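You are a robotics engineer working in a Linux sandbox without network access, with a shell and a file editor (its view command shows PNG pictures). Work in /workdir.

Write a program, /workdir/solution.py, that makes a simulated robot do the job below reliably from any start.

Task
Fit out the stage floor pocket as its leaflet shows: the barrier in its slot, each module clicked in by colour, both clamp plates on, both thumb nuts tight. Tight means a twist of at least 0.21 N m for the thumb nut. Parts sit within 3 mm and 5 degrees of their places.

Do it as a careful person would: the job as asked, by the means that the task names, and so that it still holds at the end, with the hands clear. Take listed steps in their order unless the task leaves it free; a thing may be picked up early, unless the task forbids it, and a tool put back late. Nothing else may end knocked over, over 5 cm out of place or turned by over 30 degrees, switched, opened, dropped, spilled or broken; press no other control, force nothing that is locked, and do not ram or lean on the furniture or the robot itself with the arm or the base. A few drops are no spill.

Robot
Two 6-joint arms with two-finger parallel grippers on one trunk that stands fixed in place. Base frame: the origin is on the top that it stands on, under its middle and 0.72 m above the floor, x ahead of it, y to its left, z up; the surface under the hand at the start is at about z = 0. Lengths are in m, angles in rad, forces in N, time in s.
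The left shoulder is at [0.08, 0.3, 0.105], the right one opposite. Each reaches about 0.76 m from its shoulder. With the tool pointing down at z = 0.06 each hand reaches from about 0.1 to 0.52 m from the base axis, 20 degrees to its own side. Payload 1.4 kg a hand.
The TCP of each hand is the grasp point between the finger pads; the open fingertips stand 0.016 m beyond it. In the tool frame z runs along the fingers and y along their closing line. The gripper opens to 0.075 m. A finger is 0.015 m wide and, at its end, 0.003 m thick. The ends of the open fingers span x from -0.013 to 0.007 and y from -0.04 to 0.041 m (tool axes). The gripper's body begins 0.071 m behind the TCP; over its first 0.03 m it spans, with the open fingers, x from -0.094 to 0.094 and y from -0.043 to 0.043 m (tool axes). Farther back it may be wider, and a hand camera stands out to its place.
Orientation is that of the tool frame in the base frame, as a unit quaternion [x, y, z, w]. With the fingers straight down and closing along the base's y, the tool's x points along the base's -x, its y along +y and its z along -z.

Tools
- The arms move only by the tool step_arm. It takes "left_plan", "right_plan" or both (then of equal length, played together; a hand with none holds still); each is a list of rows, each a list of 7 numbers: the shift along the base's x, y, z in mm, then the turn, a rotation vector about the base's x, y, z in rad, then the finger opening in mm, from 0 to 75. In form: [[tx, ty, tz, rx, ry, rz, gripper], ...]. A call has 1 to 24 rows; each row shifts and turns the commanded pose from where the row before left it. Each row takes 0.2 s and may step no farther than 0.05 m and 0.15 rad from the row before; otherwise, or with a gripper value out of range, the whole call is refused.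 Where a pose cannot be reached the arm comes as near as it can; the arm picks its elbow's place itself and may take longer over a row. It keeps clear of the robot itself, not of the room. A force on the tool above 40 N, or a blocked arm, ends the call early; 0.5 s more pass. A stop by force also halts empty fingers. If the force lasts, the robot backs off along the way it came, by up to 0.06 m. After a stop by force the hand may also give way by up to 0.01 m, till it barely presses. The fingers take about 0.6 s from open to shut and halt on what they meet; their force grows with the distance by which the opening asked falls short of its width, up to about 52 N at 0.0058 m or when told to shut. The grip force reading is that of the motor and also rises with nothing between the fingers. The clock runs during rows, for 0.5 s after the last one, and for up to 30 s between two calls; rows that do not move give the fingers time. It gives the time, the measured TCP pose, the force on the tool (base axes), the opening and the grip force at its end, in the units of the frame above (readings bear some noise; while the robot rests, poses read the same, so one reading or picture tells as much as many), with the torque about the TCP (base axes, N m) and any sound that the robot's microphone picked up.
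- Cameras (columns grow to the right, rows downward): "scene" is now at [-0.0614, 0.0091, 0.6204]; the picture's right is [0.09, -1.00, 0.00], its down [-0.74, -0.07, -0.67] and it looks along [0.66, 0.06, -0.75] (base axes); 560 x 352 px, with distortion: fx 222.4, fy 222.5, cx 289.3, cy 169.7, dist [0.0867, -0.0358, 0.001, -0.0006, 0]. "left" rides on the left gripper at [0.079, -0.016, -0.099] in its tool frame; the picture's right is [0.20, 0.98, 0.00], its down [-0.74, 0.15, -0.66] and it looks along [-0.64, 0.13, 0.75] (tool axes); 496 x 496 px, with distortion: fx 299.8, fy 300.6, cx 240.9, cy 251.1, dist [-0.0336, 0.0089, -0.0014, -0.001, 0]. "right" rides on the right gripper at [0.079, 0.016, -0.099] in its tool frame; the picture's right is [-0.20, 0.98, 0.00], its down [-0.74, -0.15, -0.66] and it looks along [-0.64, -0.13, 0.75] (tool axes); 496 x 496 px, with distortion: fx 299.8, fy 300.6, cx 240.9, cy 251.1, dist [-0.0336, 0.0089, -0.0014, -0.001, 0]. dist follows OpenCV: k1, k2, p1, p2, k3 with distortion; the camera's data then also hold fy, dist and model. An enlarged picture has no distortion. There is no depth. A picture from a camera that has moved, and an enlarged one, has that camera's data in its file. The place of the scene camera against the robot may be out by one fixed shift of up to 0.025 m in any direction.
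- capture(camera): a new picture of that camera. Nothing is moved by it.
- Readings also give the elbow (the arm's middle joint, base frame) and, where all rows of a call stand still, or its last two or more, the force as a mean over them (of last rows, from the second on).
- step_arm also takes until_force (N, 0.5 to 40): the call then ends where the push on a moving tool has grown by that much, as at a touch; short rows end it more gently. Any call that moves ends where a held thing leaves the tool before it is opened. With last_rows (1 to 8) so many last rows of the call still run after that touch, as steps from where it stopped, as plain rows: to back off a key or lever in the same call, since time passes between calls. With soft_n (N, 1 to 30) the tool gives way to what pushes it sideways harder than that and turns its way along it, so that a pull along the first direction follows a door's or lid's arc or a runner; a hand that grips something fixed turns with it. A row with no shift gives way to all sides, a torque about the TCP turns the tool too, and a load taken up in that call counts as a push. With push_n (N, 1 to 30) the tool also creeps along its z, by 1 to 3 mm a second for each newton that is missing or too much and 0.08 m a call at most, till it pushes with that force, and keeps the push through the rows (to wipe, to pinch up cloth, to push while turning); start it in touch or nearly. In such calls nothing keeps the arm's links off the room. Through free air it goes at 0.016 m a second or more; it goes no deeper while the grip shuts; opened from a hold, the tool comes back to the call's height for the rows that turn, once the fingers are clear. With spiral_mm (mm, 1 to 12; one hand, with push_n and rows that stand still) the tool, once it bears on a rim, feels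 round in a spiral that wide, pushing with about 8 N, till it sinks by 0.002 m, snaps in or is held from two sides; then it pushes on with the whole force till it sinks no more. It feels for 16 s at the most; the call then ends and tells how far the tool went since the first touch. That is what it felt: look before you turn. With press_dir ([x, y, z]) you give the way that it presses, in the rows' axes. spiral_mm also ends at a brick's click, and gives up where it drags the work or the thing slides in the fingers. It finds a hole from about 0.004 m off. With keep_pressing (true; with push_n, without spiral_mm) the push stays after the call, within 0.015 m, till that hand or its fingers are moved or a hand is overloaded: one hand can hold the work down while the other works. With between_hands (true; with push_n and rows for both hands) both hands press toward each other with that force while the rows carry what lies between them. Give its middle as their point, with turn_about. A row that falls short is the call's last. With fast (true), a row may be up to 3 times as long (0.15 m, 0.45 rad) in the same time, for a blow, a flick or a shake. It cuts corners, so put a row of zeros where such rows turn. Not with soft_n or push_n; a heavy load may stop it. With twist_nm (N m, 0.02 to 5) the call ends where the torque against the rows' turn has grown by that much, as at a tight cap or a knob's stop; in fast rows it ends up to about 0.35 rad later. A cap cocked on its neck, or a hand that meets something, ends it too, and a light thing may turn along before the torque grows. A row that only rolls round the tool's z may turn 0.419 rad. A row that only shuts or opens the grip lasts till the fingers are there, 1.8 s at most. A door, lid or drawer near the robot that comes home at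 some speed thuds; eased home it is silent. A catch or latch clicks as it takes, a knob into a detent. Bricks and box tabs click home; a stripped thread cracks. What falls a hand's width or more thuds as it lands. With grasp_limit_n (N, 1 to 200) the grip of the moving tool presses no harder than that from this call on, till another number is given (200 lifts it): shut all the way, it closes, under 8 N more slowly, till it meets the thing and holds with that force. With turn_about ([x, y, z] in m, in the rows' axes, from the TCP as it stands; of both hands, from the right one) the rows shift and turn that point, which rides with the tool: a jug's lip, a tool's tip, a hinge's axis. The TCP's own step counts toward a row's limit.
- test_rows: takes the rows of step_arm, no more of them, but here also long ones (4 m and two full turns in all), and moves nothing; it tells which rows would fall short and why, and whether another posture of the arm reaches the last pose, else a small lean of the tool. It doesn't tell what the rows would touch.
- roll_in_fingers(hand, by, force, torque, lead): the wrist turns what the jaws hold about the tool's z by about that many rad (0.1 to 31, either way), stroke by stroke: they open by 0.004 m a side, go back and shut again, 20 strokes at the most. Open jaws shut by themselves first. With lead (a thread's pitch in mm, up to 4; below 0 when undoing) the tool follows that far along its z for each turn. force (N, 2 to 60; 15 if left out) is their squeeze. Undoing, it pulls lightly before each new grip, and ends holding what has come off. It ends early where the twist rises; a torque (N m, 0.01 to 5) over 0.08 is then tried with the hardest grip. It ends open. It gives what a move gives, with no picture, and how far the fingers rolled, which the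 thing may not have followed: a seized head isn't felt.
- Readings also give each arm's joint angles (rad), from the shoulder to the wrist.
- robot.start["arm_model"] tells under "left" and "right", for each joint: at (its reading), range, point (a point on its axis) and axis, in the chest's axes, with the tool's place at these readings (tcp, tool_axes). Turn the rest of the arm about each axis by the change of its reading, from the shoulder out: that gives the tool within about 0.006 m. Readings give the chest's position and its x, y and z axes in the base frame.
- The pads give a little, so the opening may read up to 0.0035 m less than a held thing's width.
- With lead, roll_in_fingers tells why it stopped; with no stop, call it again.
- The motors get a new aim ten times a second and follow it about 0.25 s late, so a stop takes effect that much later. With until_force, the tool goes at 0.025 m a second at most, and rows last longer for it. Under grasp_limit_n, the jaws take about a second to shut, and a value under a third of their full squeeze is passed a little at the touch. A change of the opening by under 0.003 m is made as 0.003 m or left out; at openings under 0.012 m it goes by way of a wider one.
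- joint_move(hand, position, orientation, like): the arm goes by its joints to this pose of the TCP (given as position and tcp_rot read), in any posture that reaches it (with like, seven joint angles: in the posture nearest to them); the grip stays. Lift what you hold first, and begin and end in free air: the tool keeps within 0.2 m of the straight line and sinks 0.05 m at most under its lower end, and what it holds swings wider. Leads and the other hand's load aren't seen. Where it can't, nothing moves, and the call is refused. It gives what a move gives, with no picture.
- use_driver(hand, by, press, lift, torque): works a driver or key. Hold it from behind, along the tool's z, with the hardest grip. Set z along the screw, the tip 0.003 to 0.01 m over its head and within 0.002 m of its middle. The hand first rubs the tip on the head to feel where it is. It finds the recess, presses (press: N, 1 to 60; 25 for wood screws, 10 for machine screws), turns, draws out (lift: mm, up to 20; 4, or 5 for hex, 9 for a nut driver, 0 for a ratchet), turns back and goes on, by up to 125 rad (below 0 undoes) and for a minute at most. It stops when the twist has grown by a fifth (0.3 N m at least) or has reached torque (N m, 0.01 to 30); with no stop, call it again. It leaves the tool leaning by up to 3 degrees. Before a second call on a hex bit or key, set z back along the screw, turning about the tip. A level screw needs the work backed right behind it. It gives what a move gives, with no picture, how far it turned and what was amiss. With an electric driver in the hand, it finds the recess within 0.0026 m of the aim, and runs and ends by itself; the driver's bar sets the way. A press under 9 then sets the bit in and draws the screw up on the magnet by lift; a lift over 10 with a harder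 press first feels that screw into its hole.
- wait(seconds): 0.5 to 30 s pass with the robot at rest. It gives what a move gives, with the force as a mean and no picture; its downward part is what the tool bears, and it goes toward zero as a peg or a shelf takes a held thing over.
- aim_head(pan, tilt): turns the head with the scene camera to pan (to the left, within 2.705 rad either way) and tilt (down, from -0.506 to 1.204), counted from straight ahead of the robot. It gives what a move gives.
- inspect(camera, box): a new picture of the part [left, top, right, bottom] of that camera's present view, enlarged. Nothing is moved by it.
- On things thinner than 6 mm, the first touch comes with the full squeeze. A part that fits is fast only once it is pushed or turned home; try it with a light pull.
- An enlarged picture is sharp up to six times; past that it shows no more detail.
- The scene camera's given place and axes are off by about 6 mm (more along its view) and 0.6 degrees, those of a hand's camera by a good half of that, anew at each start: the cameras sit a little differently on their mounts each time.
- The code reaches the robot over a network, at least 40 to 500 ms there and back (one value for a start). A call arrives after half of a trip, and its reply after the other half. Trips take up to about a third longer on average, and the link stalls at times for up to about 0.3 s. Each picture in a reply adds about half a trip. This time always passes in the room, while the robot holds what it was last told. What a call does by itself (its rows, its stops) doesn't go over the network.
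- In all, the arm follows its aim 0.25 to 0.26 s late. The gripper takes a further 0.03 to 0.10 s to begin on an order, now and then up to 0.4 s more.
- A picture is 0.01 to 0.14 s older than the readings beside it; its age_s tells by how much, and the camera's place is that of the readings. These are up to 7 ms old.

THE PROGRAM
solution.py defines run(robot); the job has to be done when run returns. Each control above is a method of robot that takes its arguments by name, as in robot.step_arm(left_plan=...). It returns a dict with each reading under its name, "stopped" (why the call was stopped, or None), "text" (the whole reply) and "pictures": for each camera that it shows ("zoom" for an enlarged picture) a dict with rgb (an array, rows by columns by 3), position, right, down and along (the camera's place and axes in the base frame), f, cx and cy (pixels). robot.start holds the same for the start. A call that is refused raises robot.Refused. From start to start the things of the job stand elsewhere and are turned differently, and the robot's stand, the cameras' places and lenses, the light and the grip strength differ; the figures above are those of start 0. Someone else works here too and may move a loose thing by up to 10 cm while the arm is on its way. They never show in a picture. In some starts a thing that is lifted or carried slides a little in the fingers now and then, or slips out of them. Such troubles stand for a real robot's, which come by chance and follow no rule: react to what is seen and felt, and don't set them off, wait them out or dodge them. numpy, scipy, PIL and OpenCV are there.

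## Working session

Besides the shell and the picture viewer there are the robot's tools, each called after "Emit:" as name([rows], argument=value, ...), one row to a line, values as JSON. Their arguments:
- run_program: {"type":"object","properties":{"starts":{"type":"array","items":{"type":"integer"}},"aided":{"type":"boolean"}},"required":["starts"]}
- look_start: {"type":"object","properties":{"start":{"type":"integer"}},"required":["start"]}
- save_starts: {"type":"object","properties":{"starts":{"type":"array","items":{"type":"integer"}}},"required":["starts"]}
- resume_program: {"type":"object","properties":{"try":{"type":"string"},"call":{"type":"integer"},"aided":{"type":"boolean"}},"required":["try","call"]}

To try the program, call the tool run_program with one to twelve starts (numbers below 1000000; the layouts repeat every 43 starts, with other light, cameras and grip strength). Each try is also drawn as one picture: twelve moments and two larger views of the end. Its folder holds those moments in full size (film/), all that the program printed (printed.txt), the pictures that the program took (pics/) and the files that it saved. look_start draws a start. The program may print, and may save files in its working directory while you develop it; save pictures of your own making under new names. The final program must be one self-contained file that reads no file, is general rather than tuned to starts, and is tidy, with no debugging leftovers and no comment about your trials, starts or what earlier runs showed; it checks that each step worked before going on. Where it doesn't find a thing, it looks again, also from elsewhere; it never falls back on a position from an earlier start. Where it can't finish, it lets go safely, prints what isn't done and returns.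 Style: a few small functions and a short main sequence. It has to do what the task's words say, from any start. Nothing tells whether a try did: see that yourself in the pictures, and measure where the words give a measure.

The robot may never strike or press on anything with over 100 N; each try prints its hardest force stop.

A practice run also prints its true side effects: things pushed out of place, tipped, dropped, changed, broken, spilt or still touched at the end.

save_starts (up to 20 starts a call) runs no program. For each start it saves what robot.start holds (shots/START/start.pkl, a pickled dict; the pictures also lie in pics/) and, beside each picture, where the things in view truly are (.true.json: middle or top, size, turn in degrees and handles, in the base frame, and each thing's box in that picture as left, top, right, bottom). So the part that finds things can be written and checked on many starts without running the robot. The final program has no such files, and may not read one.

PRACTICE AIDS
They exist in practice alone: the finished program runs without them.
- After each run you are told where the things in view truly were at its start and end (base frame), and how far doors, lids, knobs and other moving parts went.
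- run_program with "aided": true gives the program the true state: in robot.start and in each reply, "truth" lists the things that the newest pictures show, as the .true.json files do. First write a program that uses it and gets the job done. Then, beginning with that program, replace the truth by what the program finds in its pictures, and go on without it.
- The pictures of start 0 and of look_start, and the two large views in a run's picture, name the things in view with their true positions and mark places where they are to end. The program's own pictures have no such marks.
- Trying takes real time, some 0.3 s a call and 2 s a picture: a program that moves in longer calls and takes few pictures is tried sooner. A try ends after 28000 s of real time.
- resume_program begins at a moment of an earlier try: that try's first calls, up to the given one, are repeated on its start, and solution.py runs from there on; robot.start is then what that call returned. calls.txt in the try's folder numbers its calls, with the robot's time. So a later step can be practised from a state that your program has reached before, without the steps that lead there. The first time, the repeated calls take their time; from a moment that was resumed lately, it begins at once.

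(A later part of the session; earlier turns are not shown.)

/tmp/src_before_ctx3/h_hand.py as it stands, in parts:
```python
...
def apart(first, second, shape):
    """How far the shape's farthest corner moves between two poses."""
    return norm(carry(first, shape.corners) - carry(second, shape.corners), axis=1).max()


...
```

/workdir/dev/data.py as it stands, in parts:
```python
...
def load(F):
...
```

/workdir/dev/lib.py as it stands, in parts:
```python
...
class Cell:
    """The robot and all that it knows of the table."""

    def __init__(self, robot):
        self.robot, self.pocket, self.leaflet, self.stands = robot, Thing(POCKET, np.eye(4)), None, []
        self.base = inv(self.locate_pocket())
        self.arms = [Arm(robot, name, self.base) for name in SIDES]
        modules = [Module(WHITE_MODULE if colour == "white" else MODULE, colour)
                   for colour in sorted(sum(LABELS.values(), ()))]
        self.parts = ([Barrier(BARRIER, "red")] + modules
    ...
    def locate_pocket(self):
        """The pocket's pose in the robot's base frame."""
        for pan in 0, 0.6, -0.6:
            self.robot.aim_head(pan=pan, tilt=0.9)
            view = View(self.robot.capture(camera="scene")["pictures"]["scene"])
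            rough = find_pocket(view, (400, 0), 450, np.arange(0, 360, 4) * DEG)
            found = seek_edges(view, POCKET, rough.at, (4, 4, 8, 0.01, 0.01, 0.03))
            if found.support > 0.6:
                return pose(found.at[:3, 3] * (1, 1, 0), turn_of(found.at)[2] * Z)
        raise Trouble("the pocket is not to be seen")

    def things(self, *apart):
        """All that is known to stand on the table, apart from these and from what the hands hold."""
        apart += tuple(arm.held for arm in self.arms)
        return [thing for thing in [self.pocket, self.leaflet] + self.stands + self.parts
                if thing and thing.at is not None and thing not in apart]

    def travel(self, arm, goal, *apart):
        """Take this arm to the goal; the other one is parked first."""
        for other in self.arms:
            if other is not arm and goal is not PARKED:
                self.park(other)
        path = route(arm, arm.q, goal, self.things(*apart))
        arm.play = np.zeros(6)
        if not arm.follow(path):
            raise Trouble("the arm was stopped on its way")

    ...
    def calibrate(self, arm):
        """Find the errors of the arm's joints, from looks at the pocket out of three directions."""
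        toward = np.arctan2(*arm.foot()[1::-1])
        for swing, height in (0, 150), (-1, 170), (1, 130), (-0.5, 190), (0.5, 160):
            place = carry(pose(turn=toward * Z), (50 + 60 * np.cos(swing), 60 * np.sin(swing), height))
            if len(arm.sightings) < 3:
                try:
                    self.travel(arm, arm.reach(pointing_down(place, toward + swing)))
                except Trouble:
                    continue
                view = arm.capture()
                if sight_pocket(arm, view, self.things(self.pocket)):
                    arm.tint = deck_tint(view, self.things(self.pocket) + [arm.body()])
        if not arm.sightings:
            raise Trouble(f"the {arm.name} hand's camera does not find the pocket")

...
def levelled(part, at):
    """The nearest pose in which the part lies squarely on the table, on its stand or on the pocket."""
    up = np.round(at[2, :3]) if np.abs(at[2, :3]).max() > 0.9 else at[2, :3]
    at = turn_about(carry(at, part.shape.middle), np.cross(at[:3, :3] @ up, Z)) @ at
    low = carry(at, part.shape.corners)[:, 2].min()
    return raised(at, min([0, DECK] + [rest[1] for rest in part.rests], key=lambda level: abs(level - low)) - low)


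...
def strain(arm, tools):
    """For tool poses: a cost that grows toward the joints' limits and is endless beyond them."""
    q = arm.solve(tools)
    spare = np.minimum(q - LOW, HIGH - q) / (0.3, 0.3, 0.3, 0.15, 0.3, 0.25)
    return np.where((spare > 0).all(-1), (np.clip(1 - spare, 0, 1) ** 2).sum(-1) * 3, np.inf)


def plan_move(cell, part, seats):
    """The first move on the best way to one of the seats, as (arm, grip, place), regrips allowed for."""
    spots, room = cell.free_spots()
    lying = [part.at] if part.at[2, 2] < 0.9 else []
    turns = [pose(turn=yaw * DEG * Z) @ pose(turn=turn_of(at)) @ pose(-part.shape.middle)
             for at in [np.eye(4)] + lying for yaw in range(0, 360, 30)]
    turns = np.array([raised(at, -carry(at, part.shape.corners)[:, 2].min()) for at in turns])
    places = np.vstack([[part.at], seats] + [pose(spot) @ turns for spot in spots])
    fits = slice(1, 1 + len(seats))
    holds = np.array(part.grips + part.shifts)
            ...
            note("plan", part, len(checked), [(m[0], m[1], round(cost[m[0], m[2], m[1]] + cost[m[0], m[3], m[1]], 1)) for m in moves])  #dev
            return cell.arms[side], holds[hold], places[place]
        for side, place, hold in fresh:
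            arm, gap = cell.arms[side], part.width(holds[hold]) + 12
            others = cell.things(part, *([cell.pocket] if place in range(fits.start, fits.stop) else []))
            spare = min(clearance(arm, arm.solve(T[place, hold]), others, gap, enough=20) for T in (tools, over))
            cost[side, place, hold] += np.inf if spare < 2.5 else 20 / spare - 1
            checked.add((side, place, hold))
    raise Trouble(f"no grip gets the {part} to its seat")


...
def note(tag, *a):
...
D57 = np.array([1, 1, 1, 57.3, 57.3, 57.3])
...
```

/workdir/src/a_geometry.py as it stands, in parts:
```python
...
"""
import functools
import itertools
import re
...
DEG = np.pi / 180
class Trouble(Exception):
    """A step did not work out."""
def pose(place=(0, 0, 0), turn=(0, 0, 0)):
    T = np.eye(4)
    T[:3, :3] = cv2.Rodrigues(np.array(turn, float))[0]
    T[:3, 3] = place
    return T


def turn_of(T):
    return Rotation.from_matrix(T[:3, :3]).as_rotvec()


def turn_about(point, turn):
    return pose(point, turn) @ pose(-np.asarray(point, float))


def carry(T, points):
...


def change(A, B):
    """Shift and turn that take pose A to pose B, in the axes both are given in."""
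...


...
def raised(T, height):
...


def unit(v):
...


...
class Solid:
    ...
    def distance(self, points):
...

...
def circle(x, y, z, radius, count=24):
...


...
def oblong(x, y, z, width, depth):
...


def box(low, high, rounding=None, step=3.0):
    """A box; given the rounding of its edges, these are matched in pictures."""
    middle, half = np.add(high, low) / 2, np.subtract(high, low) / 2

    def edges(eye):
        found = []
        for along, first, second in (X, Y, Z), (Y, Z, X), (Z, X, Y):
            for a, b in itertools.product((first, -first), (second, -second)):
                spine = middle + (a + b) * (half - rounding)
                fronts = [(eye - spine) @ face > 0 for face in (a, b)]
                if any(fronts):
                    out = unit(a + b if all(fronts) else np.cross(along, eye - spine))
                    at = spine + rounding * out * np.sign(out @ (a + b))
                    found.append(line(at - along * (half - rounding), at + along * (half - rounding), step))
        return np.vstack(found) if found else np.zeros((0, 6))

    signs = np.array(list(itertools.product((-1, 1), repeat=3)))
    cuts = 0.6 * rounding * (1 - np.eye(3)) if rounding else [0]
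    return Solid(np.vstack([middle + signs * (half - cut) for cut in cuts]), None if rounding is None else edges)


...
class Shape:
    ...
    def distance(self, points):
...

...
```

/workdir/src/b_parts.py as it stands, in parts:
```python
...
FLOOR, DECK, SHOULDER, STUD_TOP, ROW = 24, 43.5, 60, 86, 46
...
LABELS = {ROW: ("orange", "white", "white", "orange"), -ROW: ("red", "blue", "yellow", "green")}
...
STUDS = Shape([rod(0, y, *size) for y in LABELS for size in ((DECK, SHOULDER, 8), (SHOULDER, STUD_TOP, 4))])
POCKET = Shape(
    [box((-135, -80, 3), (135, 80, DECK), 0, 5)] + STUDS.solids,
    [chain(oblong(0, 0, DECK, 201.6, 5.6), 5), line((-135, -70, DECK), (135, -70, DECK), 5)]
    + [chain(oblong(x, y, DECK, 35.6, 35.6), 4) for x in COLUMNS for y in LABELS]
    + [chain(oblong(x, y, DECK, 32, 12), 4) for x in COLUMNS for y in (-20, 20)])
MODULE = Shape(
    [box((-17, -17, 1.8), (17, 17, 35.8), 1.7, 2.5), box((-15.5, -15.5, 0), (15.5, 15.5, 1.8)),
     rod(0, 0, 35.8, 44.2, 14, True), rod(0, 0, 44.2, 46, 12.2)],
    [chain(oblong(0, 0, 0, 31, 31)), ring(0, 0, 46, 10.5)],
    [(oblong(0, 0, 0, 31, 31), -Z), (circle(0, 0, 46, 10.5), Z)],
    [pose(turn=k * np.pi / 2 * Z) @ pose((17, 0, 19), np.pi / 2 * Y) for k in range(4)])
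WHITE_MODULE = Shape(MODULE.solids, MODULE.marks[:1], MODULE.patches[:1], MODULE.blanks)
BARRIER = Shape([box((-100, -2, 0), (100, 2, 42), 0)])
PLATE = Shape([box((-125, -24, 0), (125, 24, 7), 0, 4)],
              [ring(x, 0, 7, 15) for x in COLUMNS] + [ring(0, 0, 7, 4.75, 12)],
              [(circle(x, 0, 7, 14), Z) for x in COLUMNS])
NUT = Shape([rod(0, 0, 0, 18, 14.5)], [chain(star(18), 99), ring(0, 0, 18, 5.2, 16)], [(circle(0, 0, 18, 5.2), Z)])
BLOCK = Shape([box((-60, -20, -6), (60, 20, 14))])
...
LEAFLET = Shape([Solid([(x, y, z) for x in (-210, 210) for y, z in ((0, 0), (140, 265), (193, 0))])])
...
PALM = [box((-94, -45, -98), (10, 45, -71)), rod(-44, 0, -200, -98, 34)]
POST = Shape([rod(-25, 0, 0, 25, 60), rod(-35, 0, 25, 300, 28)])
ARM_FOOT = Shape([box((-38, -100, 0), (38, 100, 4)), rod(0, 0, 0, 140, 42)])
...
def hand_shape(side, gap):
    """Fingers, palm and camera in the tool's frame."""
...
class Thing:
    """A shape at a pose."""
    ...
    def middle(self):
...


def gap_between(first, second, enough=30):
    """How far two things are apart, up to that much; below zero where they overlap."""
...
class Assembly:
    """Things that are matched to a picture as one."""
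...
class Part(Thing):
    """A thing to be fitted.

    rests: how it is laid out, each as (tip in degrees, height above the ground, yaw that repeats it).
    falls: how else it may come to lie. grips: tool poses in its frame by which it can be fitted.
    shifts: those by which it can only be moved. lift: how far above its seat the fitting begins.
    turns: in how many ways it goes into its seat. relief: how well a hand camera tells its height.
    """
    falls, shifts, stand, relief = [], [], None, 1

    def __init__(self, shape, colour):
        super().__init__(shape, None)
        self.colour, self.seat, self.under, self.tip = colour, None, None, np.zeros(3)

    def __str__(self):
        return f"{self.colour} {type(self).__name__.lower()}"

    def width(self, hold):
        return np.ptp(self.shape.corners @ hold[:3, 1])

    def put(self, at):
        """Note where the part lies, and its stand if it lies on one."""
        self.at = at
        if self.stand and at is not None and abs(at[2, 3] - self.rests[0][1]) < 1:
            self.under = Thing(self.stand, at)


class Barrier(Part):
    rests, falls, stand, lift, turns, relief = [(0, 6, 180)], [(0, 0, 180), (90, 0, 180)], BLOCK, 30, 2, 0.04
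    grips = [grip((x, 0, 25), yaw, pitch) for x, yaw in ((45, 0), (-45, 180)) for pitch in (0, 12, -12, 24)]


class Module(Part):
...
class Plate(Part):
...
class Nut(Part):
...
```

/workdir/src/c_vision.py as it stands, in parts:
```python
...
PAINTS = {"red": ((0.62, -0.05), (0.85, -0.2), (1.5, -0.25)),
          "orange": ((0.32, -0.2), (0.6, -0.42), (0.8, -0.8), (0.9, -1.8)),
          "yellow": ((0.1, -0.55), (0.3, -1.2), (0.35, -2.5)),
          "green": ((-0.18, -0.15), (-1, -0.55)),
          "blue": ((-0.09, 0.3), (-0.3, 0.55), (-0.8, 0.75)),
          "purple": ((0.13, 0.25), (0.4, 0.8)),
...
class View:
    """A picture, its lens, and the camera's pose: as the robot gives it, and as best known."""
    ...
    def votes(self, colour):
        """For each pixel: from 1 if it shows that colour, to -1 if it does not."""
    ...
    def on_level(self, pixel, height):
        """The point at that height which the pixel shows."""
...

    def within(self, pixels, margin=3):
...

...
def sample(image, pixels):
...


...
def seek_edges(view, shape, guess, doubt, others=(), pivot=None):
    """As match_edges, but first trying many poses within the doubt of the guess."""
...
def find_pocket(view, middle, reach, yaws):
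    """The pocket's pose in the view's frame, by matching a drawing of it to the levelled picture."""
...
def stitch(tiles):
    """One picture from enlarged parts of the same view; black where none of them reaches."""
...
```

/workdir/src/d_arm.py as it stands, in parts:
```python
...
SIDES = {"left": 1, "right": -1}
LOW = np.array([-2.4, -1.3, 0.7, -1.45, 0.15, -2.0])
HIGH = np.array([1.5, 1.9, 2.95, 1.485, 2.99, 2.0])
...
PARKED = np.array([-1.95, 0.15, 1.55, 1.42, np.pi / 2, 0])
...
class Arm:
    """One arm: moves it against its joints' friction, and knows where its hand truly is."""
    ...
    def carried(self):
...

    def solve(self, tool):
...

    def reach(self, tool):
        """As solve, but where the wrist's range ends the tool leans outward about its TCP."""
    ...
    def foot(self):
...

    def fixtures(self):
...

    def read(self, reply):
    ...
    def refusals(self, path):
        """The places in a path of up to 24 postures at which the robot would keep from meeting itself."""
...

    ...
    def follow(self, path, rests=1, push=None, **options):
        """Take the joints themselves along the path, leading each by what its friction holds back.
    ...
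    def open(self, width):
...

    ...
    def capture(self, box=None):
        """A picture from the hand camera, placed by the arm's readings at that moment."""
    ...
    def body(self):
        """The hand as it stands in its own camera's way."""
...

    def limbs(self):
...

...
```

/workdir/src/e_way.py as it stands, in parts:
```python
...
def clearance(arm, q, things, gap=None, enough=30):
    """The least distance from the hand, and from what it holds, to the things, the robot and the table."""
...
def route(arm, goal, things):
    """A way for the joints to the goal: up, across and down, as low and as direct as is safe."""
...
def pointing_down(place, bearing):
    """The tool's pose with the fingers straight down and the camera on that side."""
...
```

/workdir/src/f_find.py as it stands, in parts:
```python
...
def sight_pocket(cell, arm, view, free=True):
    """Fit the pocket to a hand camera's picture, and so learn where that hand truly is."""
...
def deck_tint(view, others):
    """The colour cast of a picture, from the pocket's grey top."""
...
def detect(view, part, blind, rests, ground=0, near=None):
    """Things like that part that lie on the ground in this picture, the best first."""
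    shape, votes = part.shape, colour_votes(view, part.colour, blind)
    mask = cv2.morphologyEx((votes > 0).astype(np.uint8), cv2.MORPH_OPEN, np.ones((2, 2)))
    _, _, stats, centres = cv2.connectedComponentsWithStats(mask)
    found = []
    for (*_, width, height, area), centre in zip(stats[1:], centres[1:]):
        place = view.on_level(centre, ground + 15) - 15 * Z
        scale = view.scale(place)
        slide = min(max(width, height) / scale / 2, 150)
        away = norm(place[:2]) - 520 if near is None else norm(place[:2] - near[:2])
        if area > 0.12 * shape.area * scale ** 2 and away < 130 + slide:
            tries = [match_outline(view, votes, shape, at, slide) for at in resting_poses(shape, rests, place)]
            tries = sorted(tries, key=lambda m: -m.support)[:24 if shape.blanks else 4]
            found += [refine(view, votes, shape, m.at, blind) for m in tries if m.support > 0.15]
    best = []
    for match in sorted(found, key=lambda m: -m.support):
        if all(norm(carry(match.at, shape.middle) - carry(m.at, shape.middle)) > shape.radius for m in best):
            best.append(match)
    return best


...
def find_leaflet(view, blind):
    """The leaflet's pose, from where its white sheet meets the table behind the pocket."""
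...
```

```bash
cd /workdir && cat > src/g_cell.py <<'EOF'
# ---------------------------------------------------------------- the workplace

class Cell:
    """The robot and all that it knows of the table."""

    def __init__(self, robot):
        self.robot, self.pocket = robot, Thing(POCKET, np.eye(4))
        self.leaflet = self.whole = self.overview = None
        self.base = inv(self.locate_pocket())
        self.arms = [Arm(robot, name, self.base) for name in SIDES]
        modules = [Module(WHITE_MODULE if colour == "white" else MODULE, colour)
                   for colour in sorted(sum(LABELS.values(), ()))]
        self.parts = ([Barrier(BARRIER, "red")] + modules
                      + [Nut(NUT, "purple") for _ in LABELS] + [Plate(PLATE, "dark") for _ in LABELS])

    def locate_pocket(self):
        """The pocket's pose in the robot's base frame."""
        for pan in 0, 0.6, -0.6:
            self.robot.aim_head(pan=pan, tilt=0.9)
            view = View(self.robot.capture(camera="scene")["pictures"]["scene"])
            rough = find_pocket(view, (400, 0), 450, np.arange(0, 360, 4) * DEG)
            found = seek_edges(view, POCKET, rough.at, (4, 4, 8, 0.01, 0.01, 0.03))
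            if found.support > 0.6:
                return pose(found.at[:3, 3] * (1, 1, 0), turn_of(found.at)[2] * Z)
        raise Trouble("the pocket is not to be seen")

    def fitted(self):
        return [part for part in self.parts if part.seat is not None]

    def things(self, *apart):
        """All that is known to stand on the table, apart from these and from what the hands hold."""
        apart += tuple(arm.held for arm in self.arms)
        return [thing for thing in [self.pocket, self.leaflet] + [part.under for part in self.parts] + self.parts
                if thing and thing.at is not None and thing not in apart]

    def robot_body(self):
        return self.arms[0].fixtures() + [limb for arm in self.arms for limb in arm.limbs()]

    def travel(self, arm, goal, *apart):
        """Take this arm to the goal; the other one is parked first."""
        if goal is not PARKED:
            self.park(*(other for other in self.arms if other is not arm))
        path = route(arm, goal, self.things(*apart))
        arm.play = np.zeros(6)
        if not arm.follow(path):
            raise Trouble("the arm was stopped on its way")

    def park(self, *arms):
        for arm in arms:
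            if np.abs(arm.q - PARKED).max() > 0.15:
                self.travel(arm, PARKED)

    def enlarge(self, corners, tile):
        """What the head camera sees between these corners, put together from tiles of that size."""
        pixels = self.whole.pixels(corners)
        low, high = pixels.min(0).clip(0, self.whole.size), pixels.max(0).clip(0, self.whole.size)
        tile = np.minimum(np.round(self.whole.focal[0] * np.array(tile)), high - low)
        starts = [np.linspace(a, b - c, int((b - a - 8.1) / (c - 8)) + 1) for a, b, c in zip(low, high, tile)]
        boxes = [np.r_[start, start + tile].astype(int).tolist() for start in itertools.product(*starts)]
        view = View(stitch([self.robot.inspect(camera="scene", box=box)["pictures"]["zoom"] for box in boxes]))
        view.at, view.tint = self.whole.at, self.whole.tint
        held = [Thing(arm.held.shape, arm.carried()) for arm in self.arms if arm.held]
        found = seek_edges(view, Assembly([self.pocket] + self.fitted()), np.eye(4),
                           self.head_doubt, self.robot_body() + held, view.at[:3, 3])
        note("head view", len(boxes), found.support, found.count, change(view.at, inv(found.at) @ view.at) * D57)  #dev
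        if found.support > 0.5:
            view.at = self.whole.at = inv(found.at) @ view.at
            self.head_doubt = np.minimum(self.head_doubt, (1.5, 1.5, 1.5, 0.002, 0.002, 0.002))
        return view

    def close_up(self):
        """The pocket as the head camera sees it, enlarged."""
        return self.enlarge(box((-140, -85, 20), (140, 85, 100)).corners, (0.8, 0.5))

    def photograph(self, aside):
        """The table as the head camera sees it, enlarged."""
        ahead = carry(inv(self.base), (aside, -40, 0)) + 60 * X
        self.robot.aim_head(pan=float(np.arctan2(ahead[1], ahead[0])), tilt=float(np.arctan2(620, norm(ahead))))
        self.whole = View(self.robot.capture(camera="scene")["pictures"]["scene"])
        self.whole.at, self.head_doubt = self.base @ self.whole.given, (6, 6, 6, 0.009, 0.009, 0.009)
        view = self.enlarge(oblong(aside, -60, 0, 1040, 640), (0.8, 0.5))
        view.tint = self.whole.tint = self.overview.tint if self.overview else deck_tint(view, self.robot_body())
        return view

    def survey(self, aside=0):
        """Map the loose parts with the head camera; after the first time they may also have fallen over."""
        self.park(*self.arms)
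        again, view = self.overview is not None, self.photograph(aside)
        blind = [self.pocket] + self.robot_body() + self.fitted()
        self.overview, self.leaflet = view, self.leaflet or Thing(LEAFLET, find_leaflet(view, blind).at)
        blind.append(self.leaflet)
        loose = sorted((part for part in self.parts if part.seat is None), key=lambda part: part.colour not in PAINTS)
        for _, alike in itertools.groupby(loose, str):
            alike = list(alike)
            found = detect(view, alike[0], blind, alike[0].rests + alike[0].falls * again)
            for part, match in itertools.zip_longest(alike, [m for m in found if m.support > 0.48][:len(alike)]):
                part.put(match and levelled(part, match.at))
                note("found", part, match and match.support, part.at)  #dev
                blind += [part] if match else []

    def search(self, part):
        """Look for a part with the hand cameras, over the pocket and all round it."""
        for x, y, ground in (0, 0, DECK), (-260, 0, 0), (260, 0, 0), (-170, -170, 0), (170, -170, 0), (0, 0, 0):
            arm = min(self.arms, key=lambda arm: norm(arm.foot() - (x, y, 0)))
            toward = unit(arm.foot() - (x, y, 0))
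            over = pointing_down((x, y, 190) + 130 * toward, np.arctan2(toward[1], toward[0]))
            with contextlib.suppress(Trouble):
                self.travel(arm, arm.reach(over))
            view = arm.capture()
            sight_pocket(self, arm, view)
            blind = [arm.body()] + self.things(*[self.pocket] * (ground > 0))
            for match in detect(view, part, blind, part.rests + part.falls, ground)[:1]:
                note("search", part, x, y, match.support, match.at)  #dev
                if match.support > 0.5:
                    return part.put(levelled(part, match.at))

    def find(self, name, seat):
        """The loose part of that name that is nearest to the seat; looks again if none is known."""
        alike = [part for part in self.parts if str(part) == name and part.seat is None]
        for look in list, self.survey, lambda: self.search(alike[0]), lambda: self.survey(-250), lambda: self.survey(250):
            look()
            known = [part for part in alike if part.at is not None]
            if known:
                return min(known, key=lambda part: norm(part.middle() - seat[:3, 3]))
        raise Trouble(f"the {name} is not to be found")

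    def calibrate(self, arm):
        """Find the errors of the arm's joints, from looks at the pocket out of three directions."""
        toward = np.arctan2(*arm.foot()[1::-1])
        for swing, height in (0, 150), (-1, 170), (1, 130), (-0.5, 190), (0.5, 160):
            place = carry(pose(turn=toward * Z), (50 + 60 * np.cos(swing), 60 * np.sin(swing), height))
            if len(arm.sightings) < 3:
                with contextlib.suppress(Trouble):
                    self.travel(arm, arm.reach(pointing_down(place, toward + swing)))
                    view = arm.capture()
                    if sight_pocket(self, arm, view):
                        arm.tint = deck_tint(view, self.things(self.pocket) + [arm.body()])
        if not arm.sightings:
            raise Trouble(f"the {arm.name} hand's camera does not find the pocket")

    def free_spots(self, part, count):
        """Some places on bare table, roomy and far apart, each with the room round it."""
        places = np.array([(x, y, 0) for x in range(-540, 541, 20) for y in range(-400, 101, 20)], float)
        pixels = self.overview.pixels(places[:, None] + circle(0, 0, 0, 35, 8))
        wood = (sample(self.overview.votes("wood"), pixels) > -0.5) & self.overview.within(pixels)
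        things = self.things(part) + self.arms[0].fixtures()
        room = np.min([thing.shape.distance(carry(inv(thing.at), places + 10 * Z)) for thing in things], axis=0)
        near = np.min([norm(places - arm.foot(), axis=1) for arm in self.arms], axis=0)
        keep = (wood.mean(1) > 0.7) & (room > 55) & (carry(inv(self.base), places)[:, 0] > 150) & (abs(near - 320) < 160)
        places, room, chosen = places[keep], room[keep], []
        for k in np.argsort(norm(places, axis=1) / 6 - np.minimum(room, 110)):
            if len(chosen) < count and all(norm(places[k] - places[other]) > 55 for other in chosen):
                chosen.append(k)
        return places[chosen], room[chosen]


def levelled(part, at):
    """The nearest pose in which the part lies squarely on the table, on its stand or on the pocket."""
    up = np.round(at[2, :3]) if np.abs(at[2, :3]).max() > 0.9 else at[2, :3]
    at = turn_about(carry(at, part.shape.middle), np.cross(at[:3, :3] @ up, Z)) @ at
    low = carry(at, part.shape.corners)[:, 2].min()
    levels = (FLOOR, DECK, SHOULDER, SHOULDER + 10) if over_pocket(at) else (0, part.rests[0][1])
    return raised(at, min(levels, key=lambda level: abs(level - low)) - low)


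def over_pocket(at):
    return abs(at[0, 3]) < 135 and abs(at[1, 3]) < 80
EOF
cat > src/g_plan.py <<'EOF'
# ---------------------------------------------------------------- choosing grips

def strain(arm, tools):
    """For tool poses: a cost that grows toward the joints' limits and is endless beyond them."""
    q = arm.solve(tools)
    spare = np.minimum(q - LOW, HIGH - q) / (0.3, 0.3, 0.3, 0.15, 0.3, 0.25)
    return np.where((spare > 0).all(-1), (np.clip(1 - spare, 0, 1) ** 2).sum(-1) * 3, np.inf)


def grip_costs(cell, part, places, holds, lift):
    """What speaks against holding the part so at these places, by [arm, place, hold]; obstacles apart."""
    tools = places[:, None] @ holds
    over = tools + lift * np.outer((0, 0, 1, 0), (0, 0, 0, 1))
    cost = np.array([np.maximum(strain(arm, tools), strain(arm, over)) for arm in cell.arms])
    lowest = (tools[..., 2, :3] @ np.transpose(HAND_EXTREMES)).min(-1) + tools[..., 2, 3]
    cost += np.where((tools[..., 2, 2] < -0.6) & (lowest > 5), 2 * (1 + tools[..., 2, 2]), np.inf)
    return cost + abs(holds[:, 0, 3]) / 15 * isinstance(part, Plate)


def obstacle_cost(cell, arm, part, place, hold):
    """What the things round that place, and the robot itself, have against holding the part so."""
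    others = cell.things(part, cell.pocket) + [Thing(STUDS, np.eye(4)) if over_pocket(place) else cell.pocket]
    postures = [arm.solve(raised(place, height) @ hold) for height in (30, 0)]
    spare = min(clearance(arm, q, others, part.width(hold) + 12, 20) for q in postures)
    if place is not part.at and not over_pocket(place):
        spare = min([spare] + [gap_between(Thing(part.shape, place), thing) - 15 for thing in others + arm.fixtures()])
    if spare < 2.5 or not cell.allows(arm, postures):
        return np.inf
    return 20 / min(spare, 20) - 1


def relay_places(cell, part):
    """Poses on bare table in which the part may be laid down for another grip, and what each costs."""
    ways = [np.eye(4)] + ([] if part.at[2, 2] > 0.5 else [part.at] if part.at[2, 2] > -0.5 else
                          [pose(turn=np.pi / 2 * axis) for axis in (X, Y, -X, -Y)])
    turns = [pose(turn=yaw * DEG * Z) @ pose(turn=turn_of(way)) @ pose(-part.shape.middle)
             for way in ways for yaw in range(0, 360, 30)]
    turns = np.array([raised(at, -carry(at, part.shape.corners)[:, 2].min()) for at in turns])
    spots, room = cell.free_spots(part, 48 // len(ways))
    places = np.reshape([pose(spot) @ turns for spot in spots], (-1, 4, 4))
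    return places, np.repeat(30 / room + norm(spots, axis=1) / 500, len(turns))


def cheapest_moves(cost, seats):
    """The cheapest chain of moves (side, hold, from, to) from place 0 to one of the next so many places."""
    left = np.full(cost.shape[1], np.inf)
    left[1:1 + seats] = 0
    onward = []
    for _ in range(4):
        onward.append(cost + left[:, None])
        left = np.minimum(left, 8 + (cost + onward[-1].min(1, keepdims=True)).min((0, 2)))
    moves, place, total = [], 0, left[0]
    while np.isfinite(left[place]) and left[place] > 0:
        after = onward.pop()
        side, hold = np.unravel_index((cost[:, place] + after.min(1)).argmin(), after[:, 0].shape)
        moves.append((side, hold, place, after[side, :, hold].argmin()))
        place = moves[-1][3]
    return moves, total


def free_moves(cell, part, places, holds, cost, seats, checked):
    """As cheapest_moves, with the obstacles reckoned in wherever they come to matter."""
    for _ in range(300):
        moves, total = cheapest_moves(cost, seats)
        fresh = {(side, place, hold) for side, hold, *ends in moves for place in ends} - checked
        if not fresh:
            return moves, total
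        for side, place, hold in fresh:
            cost[side, place, hold] += obstacle_cost(cell, cell.arms[side], part, places[place], holds[hold])
        checked |= fresh
    return [], np.inf


def plan_move(cell, part, seats):
    """The first move on the best way to one of the seats, as (arm, grip, place), regrips allowed for."""
    holds, checked = np.array(part.grips + part.shifts), set()
    taking = grip_costs(cell, part, part.at[None], holds, 20)
    for side, tool in part.shunned:
        taking[side, 0] += 10 * (norm((part.at @ holds - tool)[:, :3, :3], axis=(1, 2)) < 0.5)
    fitting = grip_costs(cell, part, np.array(seats), holds, part.lift) + 15 * (1 + holds[:, 2, 2])
    fitting[:, :, len(part.grips):] = np.inf
    places, cost = [part.at] + seats, np.hstack([taking, fitting])
    moves, total = free_moves(cell, part, places, holds, cost, len(seats), checked)
    if total > part.worth_a_relay:
        relays, price = relay_places(cell, part)
        cost = np.hstack([cost] + [grip_costs(cell, part, relays[k:k + 96], holds, 20) + price[k:k + 96, None]
                                   for k in range(0, len(relays), 96)])
        places += list(relays)
        moves = free_moves(cell, part, places, holds, cost, len(seats), checked)[0] or moves
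    if not moves:
        raise Trouble(f"no grip gets the {part} to its seat")
    note("plan", part, len(checked), " ".join(f"{m[0]}:{m[1]}:{cost[m[0], m[2], m[1]]:.1f}+{cost[m[0], m[3], m[1]]:.1f}" for m in moves))  #dev
    side, hold, _, place = moves[0]
    return cell.arms[side], holds[hold], places[place]
EOF
python3 - <<'EOF'
import re
def sub(f,a,b,n=1):
    t=open(f).read(); assert a in t,(f,a); open(f,'w').write(t.replace(a,b,n))
sub('src/a_geometry.py','import functools\n','import contextlib\nimport functools\n')
sub('src/b_parts.py','POST = Shape','HAND_EXTREMES = [(x, y, z) for x, z, half in ((-94, -71, 45), (-78, -200, 20), (97, -86, 30)) for y in (-half, half)]\nPOST = Shape')
sub('src/b_parts.py','''    falls, shifts, stand, relief = [], [], None, 1
''','''    falls, shifts, stand, relief, worth_a_relay = [], [], None, 1, 18
''')
sub('src/b_parts.py','''    turns: in how many ways it goes into its seat. relief: how well a hand camera tells its height.
''','''    turns: in how many ways it goes into its seat. relief: how well a hand camera tells its height.
    worth_a_relay: the cost of a direct move above which it is rather laid down and gripped anew.
''')
sub('src/b_parts.py','''        self.colour, self.seat, self.under, self.tip = colour, None, None, np.zeros(3)
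''','''        self.colour, self.seat, self.under, self.tip, self.shunned = colour, None, None, np.zeros(3), []
''')
sub('src/b_parts.py','''    rests, falls, stand, lift, turns, relief = [(0, 6, 180)], [(0, 0, 180), (90, 0, 180)], BLOCK, 30, 2, 0.04
''','''    rests, falls, stand, lift, turns = [(0, 6, 180)], [(0, 0, 180), (90, 0, 180)], BLOCK, 30, 2
    relief, worth_a_relay = 0.04, 1000
''')
sub('src/g_cell.py','''    def enlarge(self''','''    def allows(self, arm, postures):
        """Whether the robot would let the arm into these postures; it is asked if they are close to itself."""
        hand = Thing(hand_shape(arm.side, 75), arm.tool(postures[-1]))
        if min(gap_between(hand, thing, 70) for thing in arm.fixtures()) >= 70:
            return True
        self.park(*(other for other in self.arms if other is not arm))
        path = list(np.linspace(arm.q, postures[0], 12)[1:]) + postures[1:]
        return max(arm.refusals(path), default=0) < len(path) - len(postures)

    def enlarge(self''')
sub('src/g_cell.py','''        self.leaflet = self.whole = self.overview = None
''','''        self.leaflet = self.whole = self.overview = self.head_doubt = None
''')
sub('src/f_find.py','''        place = view.on_level(centre, ground + 15) - 15 * Z
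''','''        place = view.on_level(centre, ground + 15) - 15 * Z
''')
EOF
grep -n "heard" runs/011_start0/notes.txt | head -5; grep -n "heard" runs/011_start0/calls.txt | head; python3 - <<'EOF'
import pickle
L=pickle.load(open('/workdir/runs/011_start0/log.pkl','rb'))
for e in L:
    if e[0]=='call' and 'heard' in e[7]: print(e[7][:1500]); break
S=pickle.load(open('/workdir/shots/0/start.pkl','rb')); print(list(S))
EOF
```

```text
202:186 p77 272s reply left None ['heard: snap']
246:235 p93 346s reply left None ['heard: snap']
time: 271.9
left_position: [0.4208, 0.2022, 0.0617]
left_tcp_rot: [-0.006, 0.999, -0.009, 0.052]
left_contact_force: [1.1, 0.5, 21.1]
left_mean force: [1.01, 0.1, 20.28]
left_moment: [0.01, -0.03, 0.05]
left_finger_gap: 0.0331
left_finger_force: 52.7
left_joint angles: [0.239, 0.475, 0.0, 1.473, 1.087, 1.578, 0.248]
left_elbow: [0.197, 0.2668, 0.34]
right_position: [-0.0416, -0.5503, 0.1515]
right_tcp_rot: [0.832, 0.555, -0.01, 0.007]
right_contact_force: [0.0, -1.0, -0.3]
right_mean force: [-0.41, -0.36, -0.05]
right_moment: [-0.01, 0.01, -0.03]
right_finger_gap: 0.0749
right_finger_force: 0.1
right_joint angles: [-1.958, 0.141, 0.0, 1.564, 1.412, 1.571, 0.007]
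right_elbow: [0.038, -0.353, 0.366]
left joints allow a turn about the tool's z of: [2.269, -1.745]
chest position: [0.0, -0.0001, 0.1051]
chest axes: [[1.0, 0.0, 0.0003], [0.0, 1.0, 0.0001], [-0.0003, -0.0001, 1.0]]
head pan, tilt: [0.265, 0.967]
heard: snap
['stopped', 'text', 'time', 'left_position', 'left_tcp_rot', 'left_contact_force', 'left_moment', 'left_finger_gap', 'left_finger_force', 'left_joint angles', 'left_elbow', 'right_position', 'right_tcp_rot', 'right_contact_force', 'right_moment', 'right_finger_gap', 'right_finger_force', 'right_joint angles', 'right_elbow', 'chest position', 'chest axes', 'head pan, tilt', 'pictures', 'arm_model']
```

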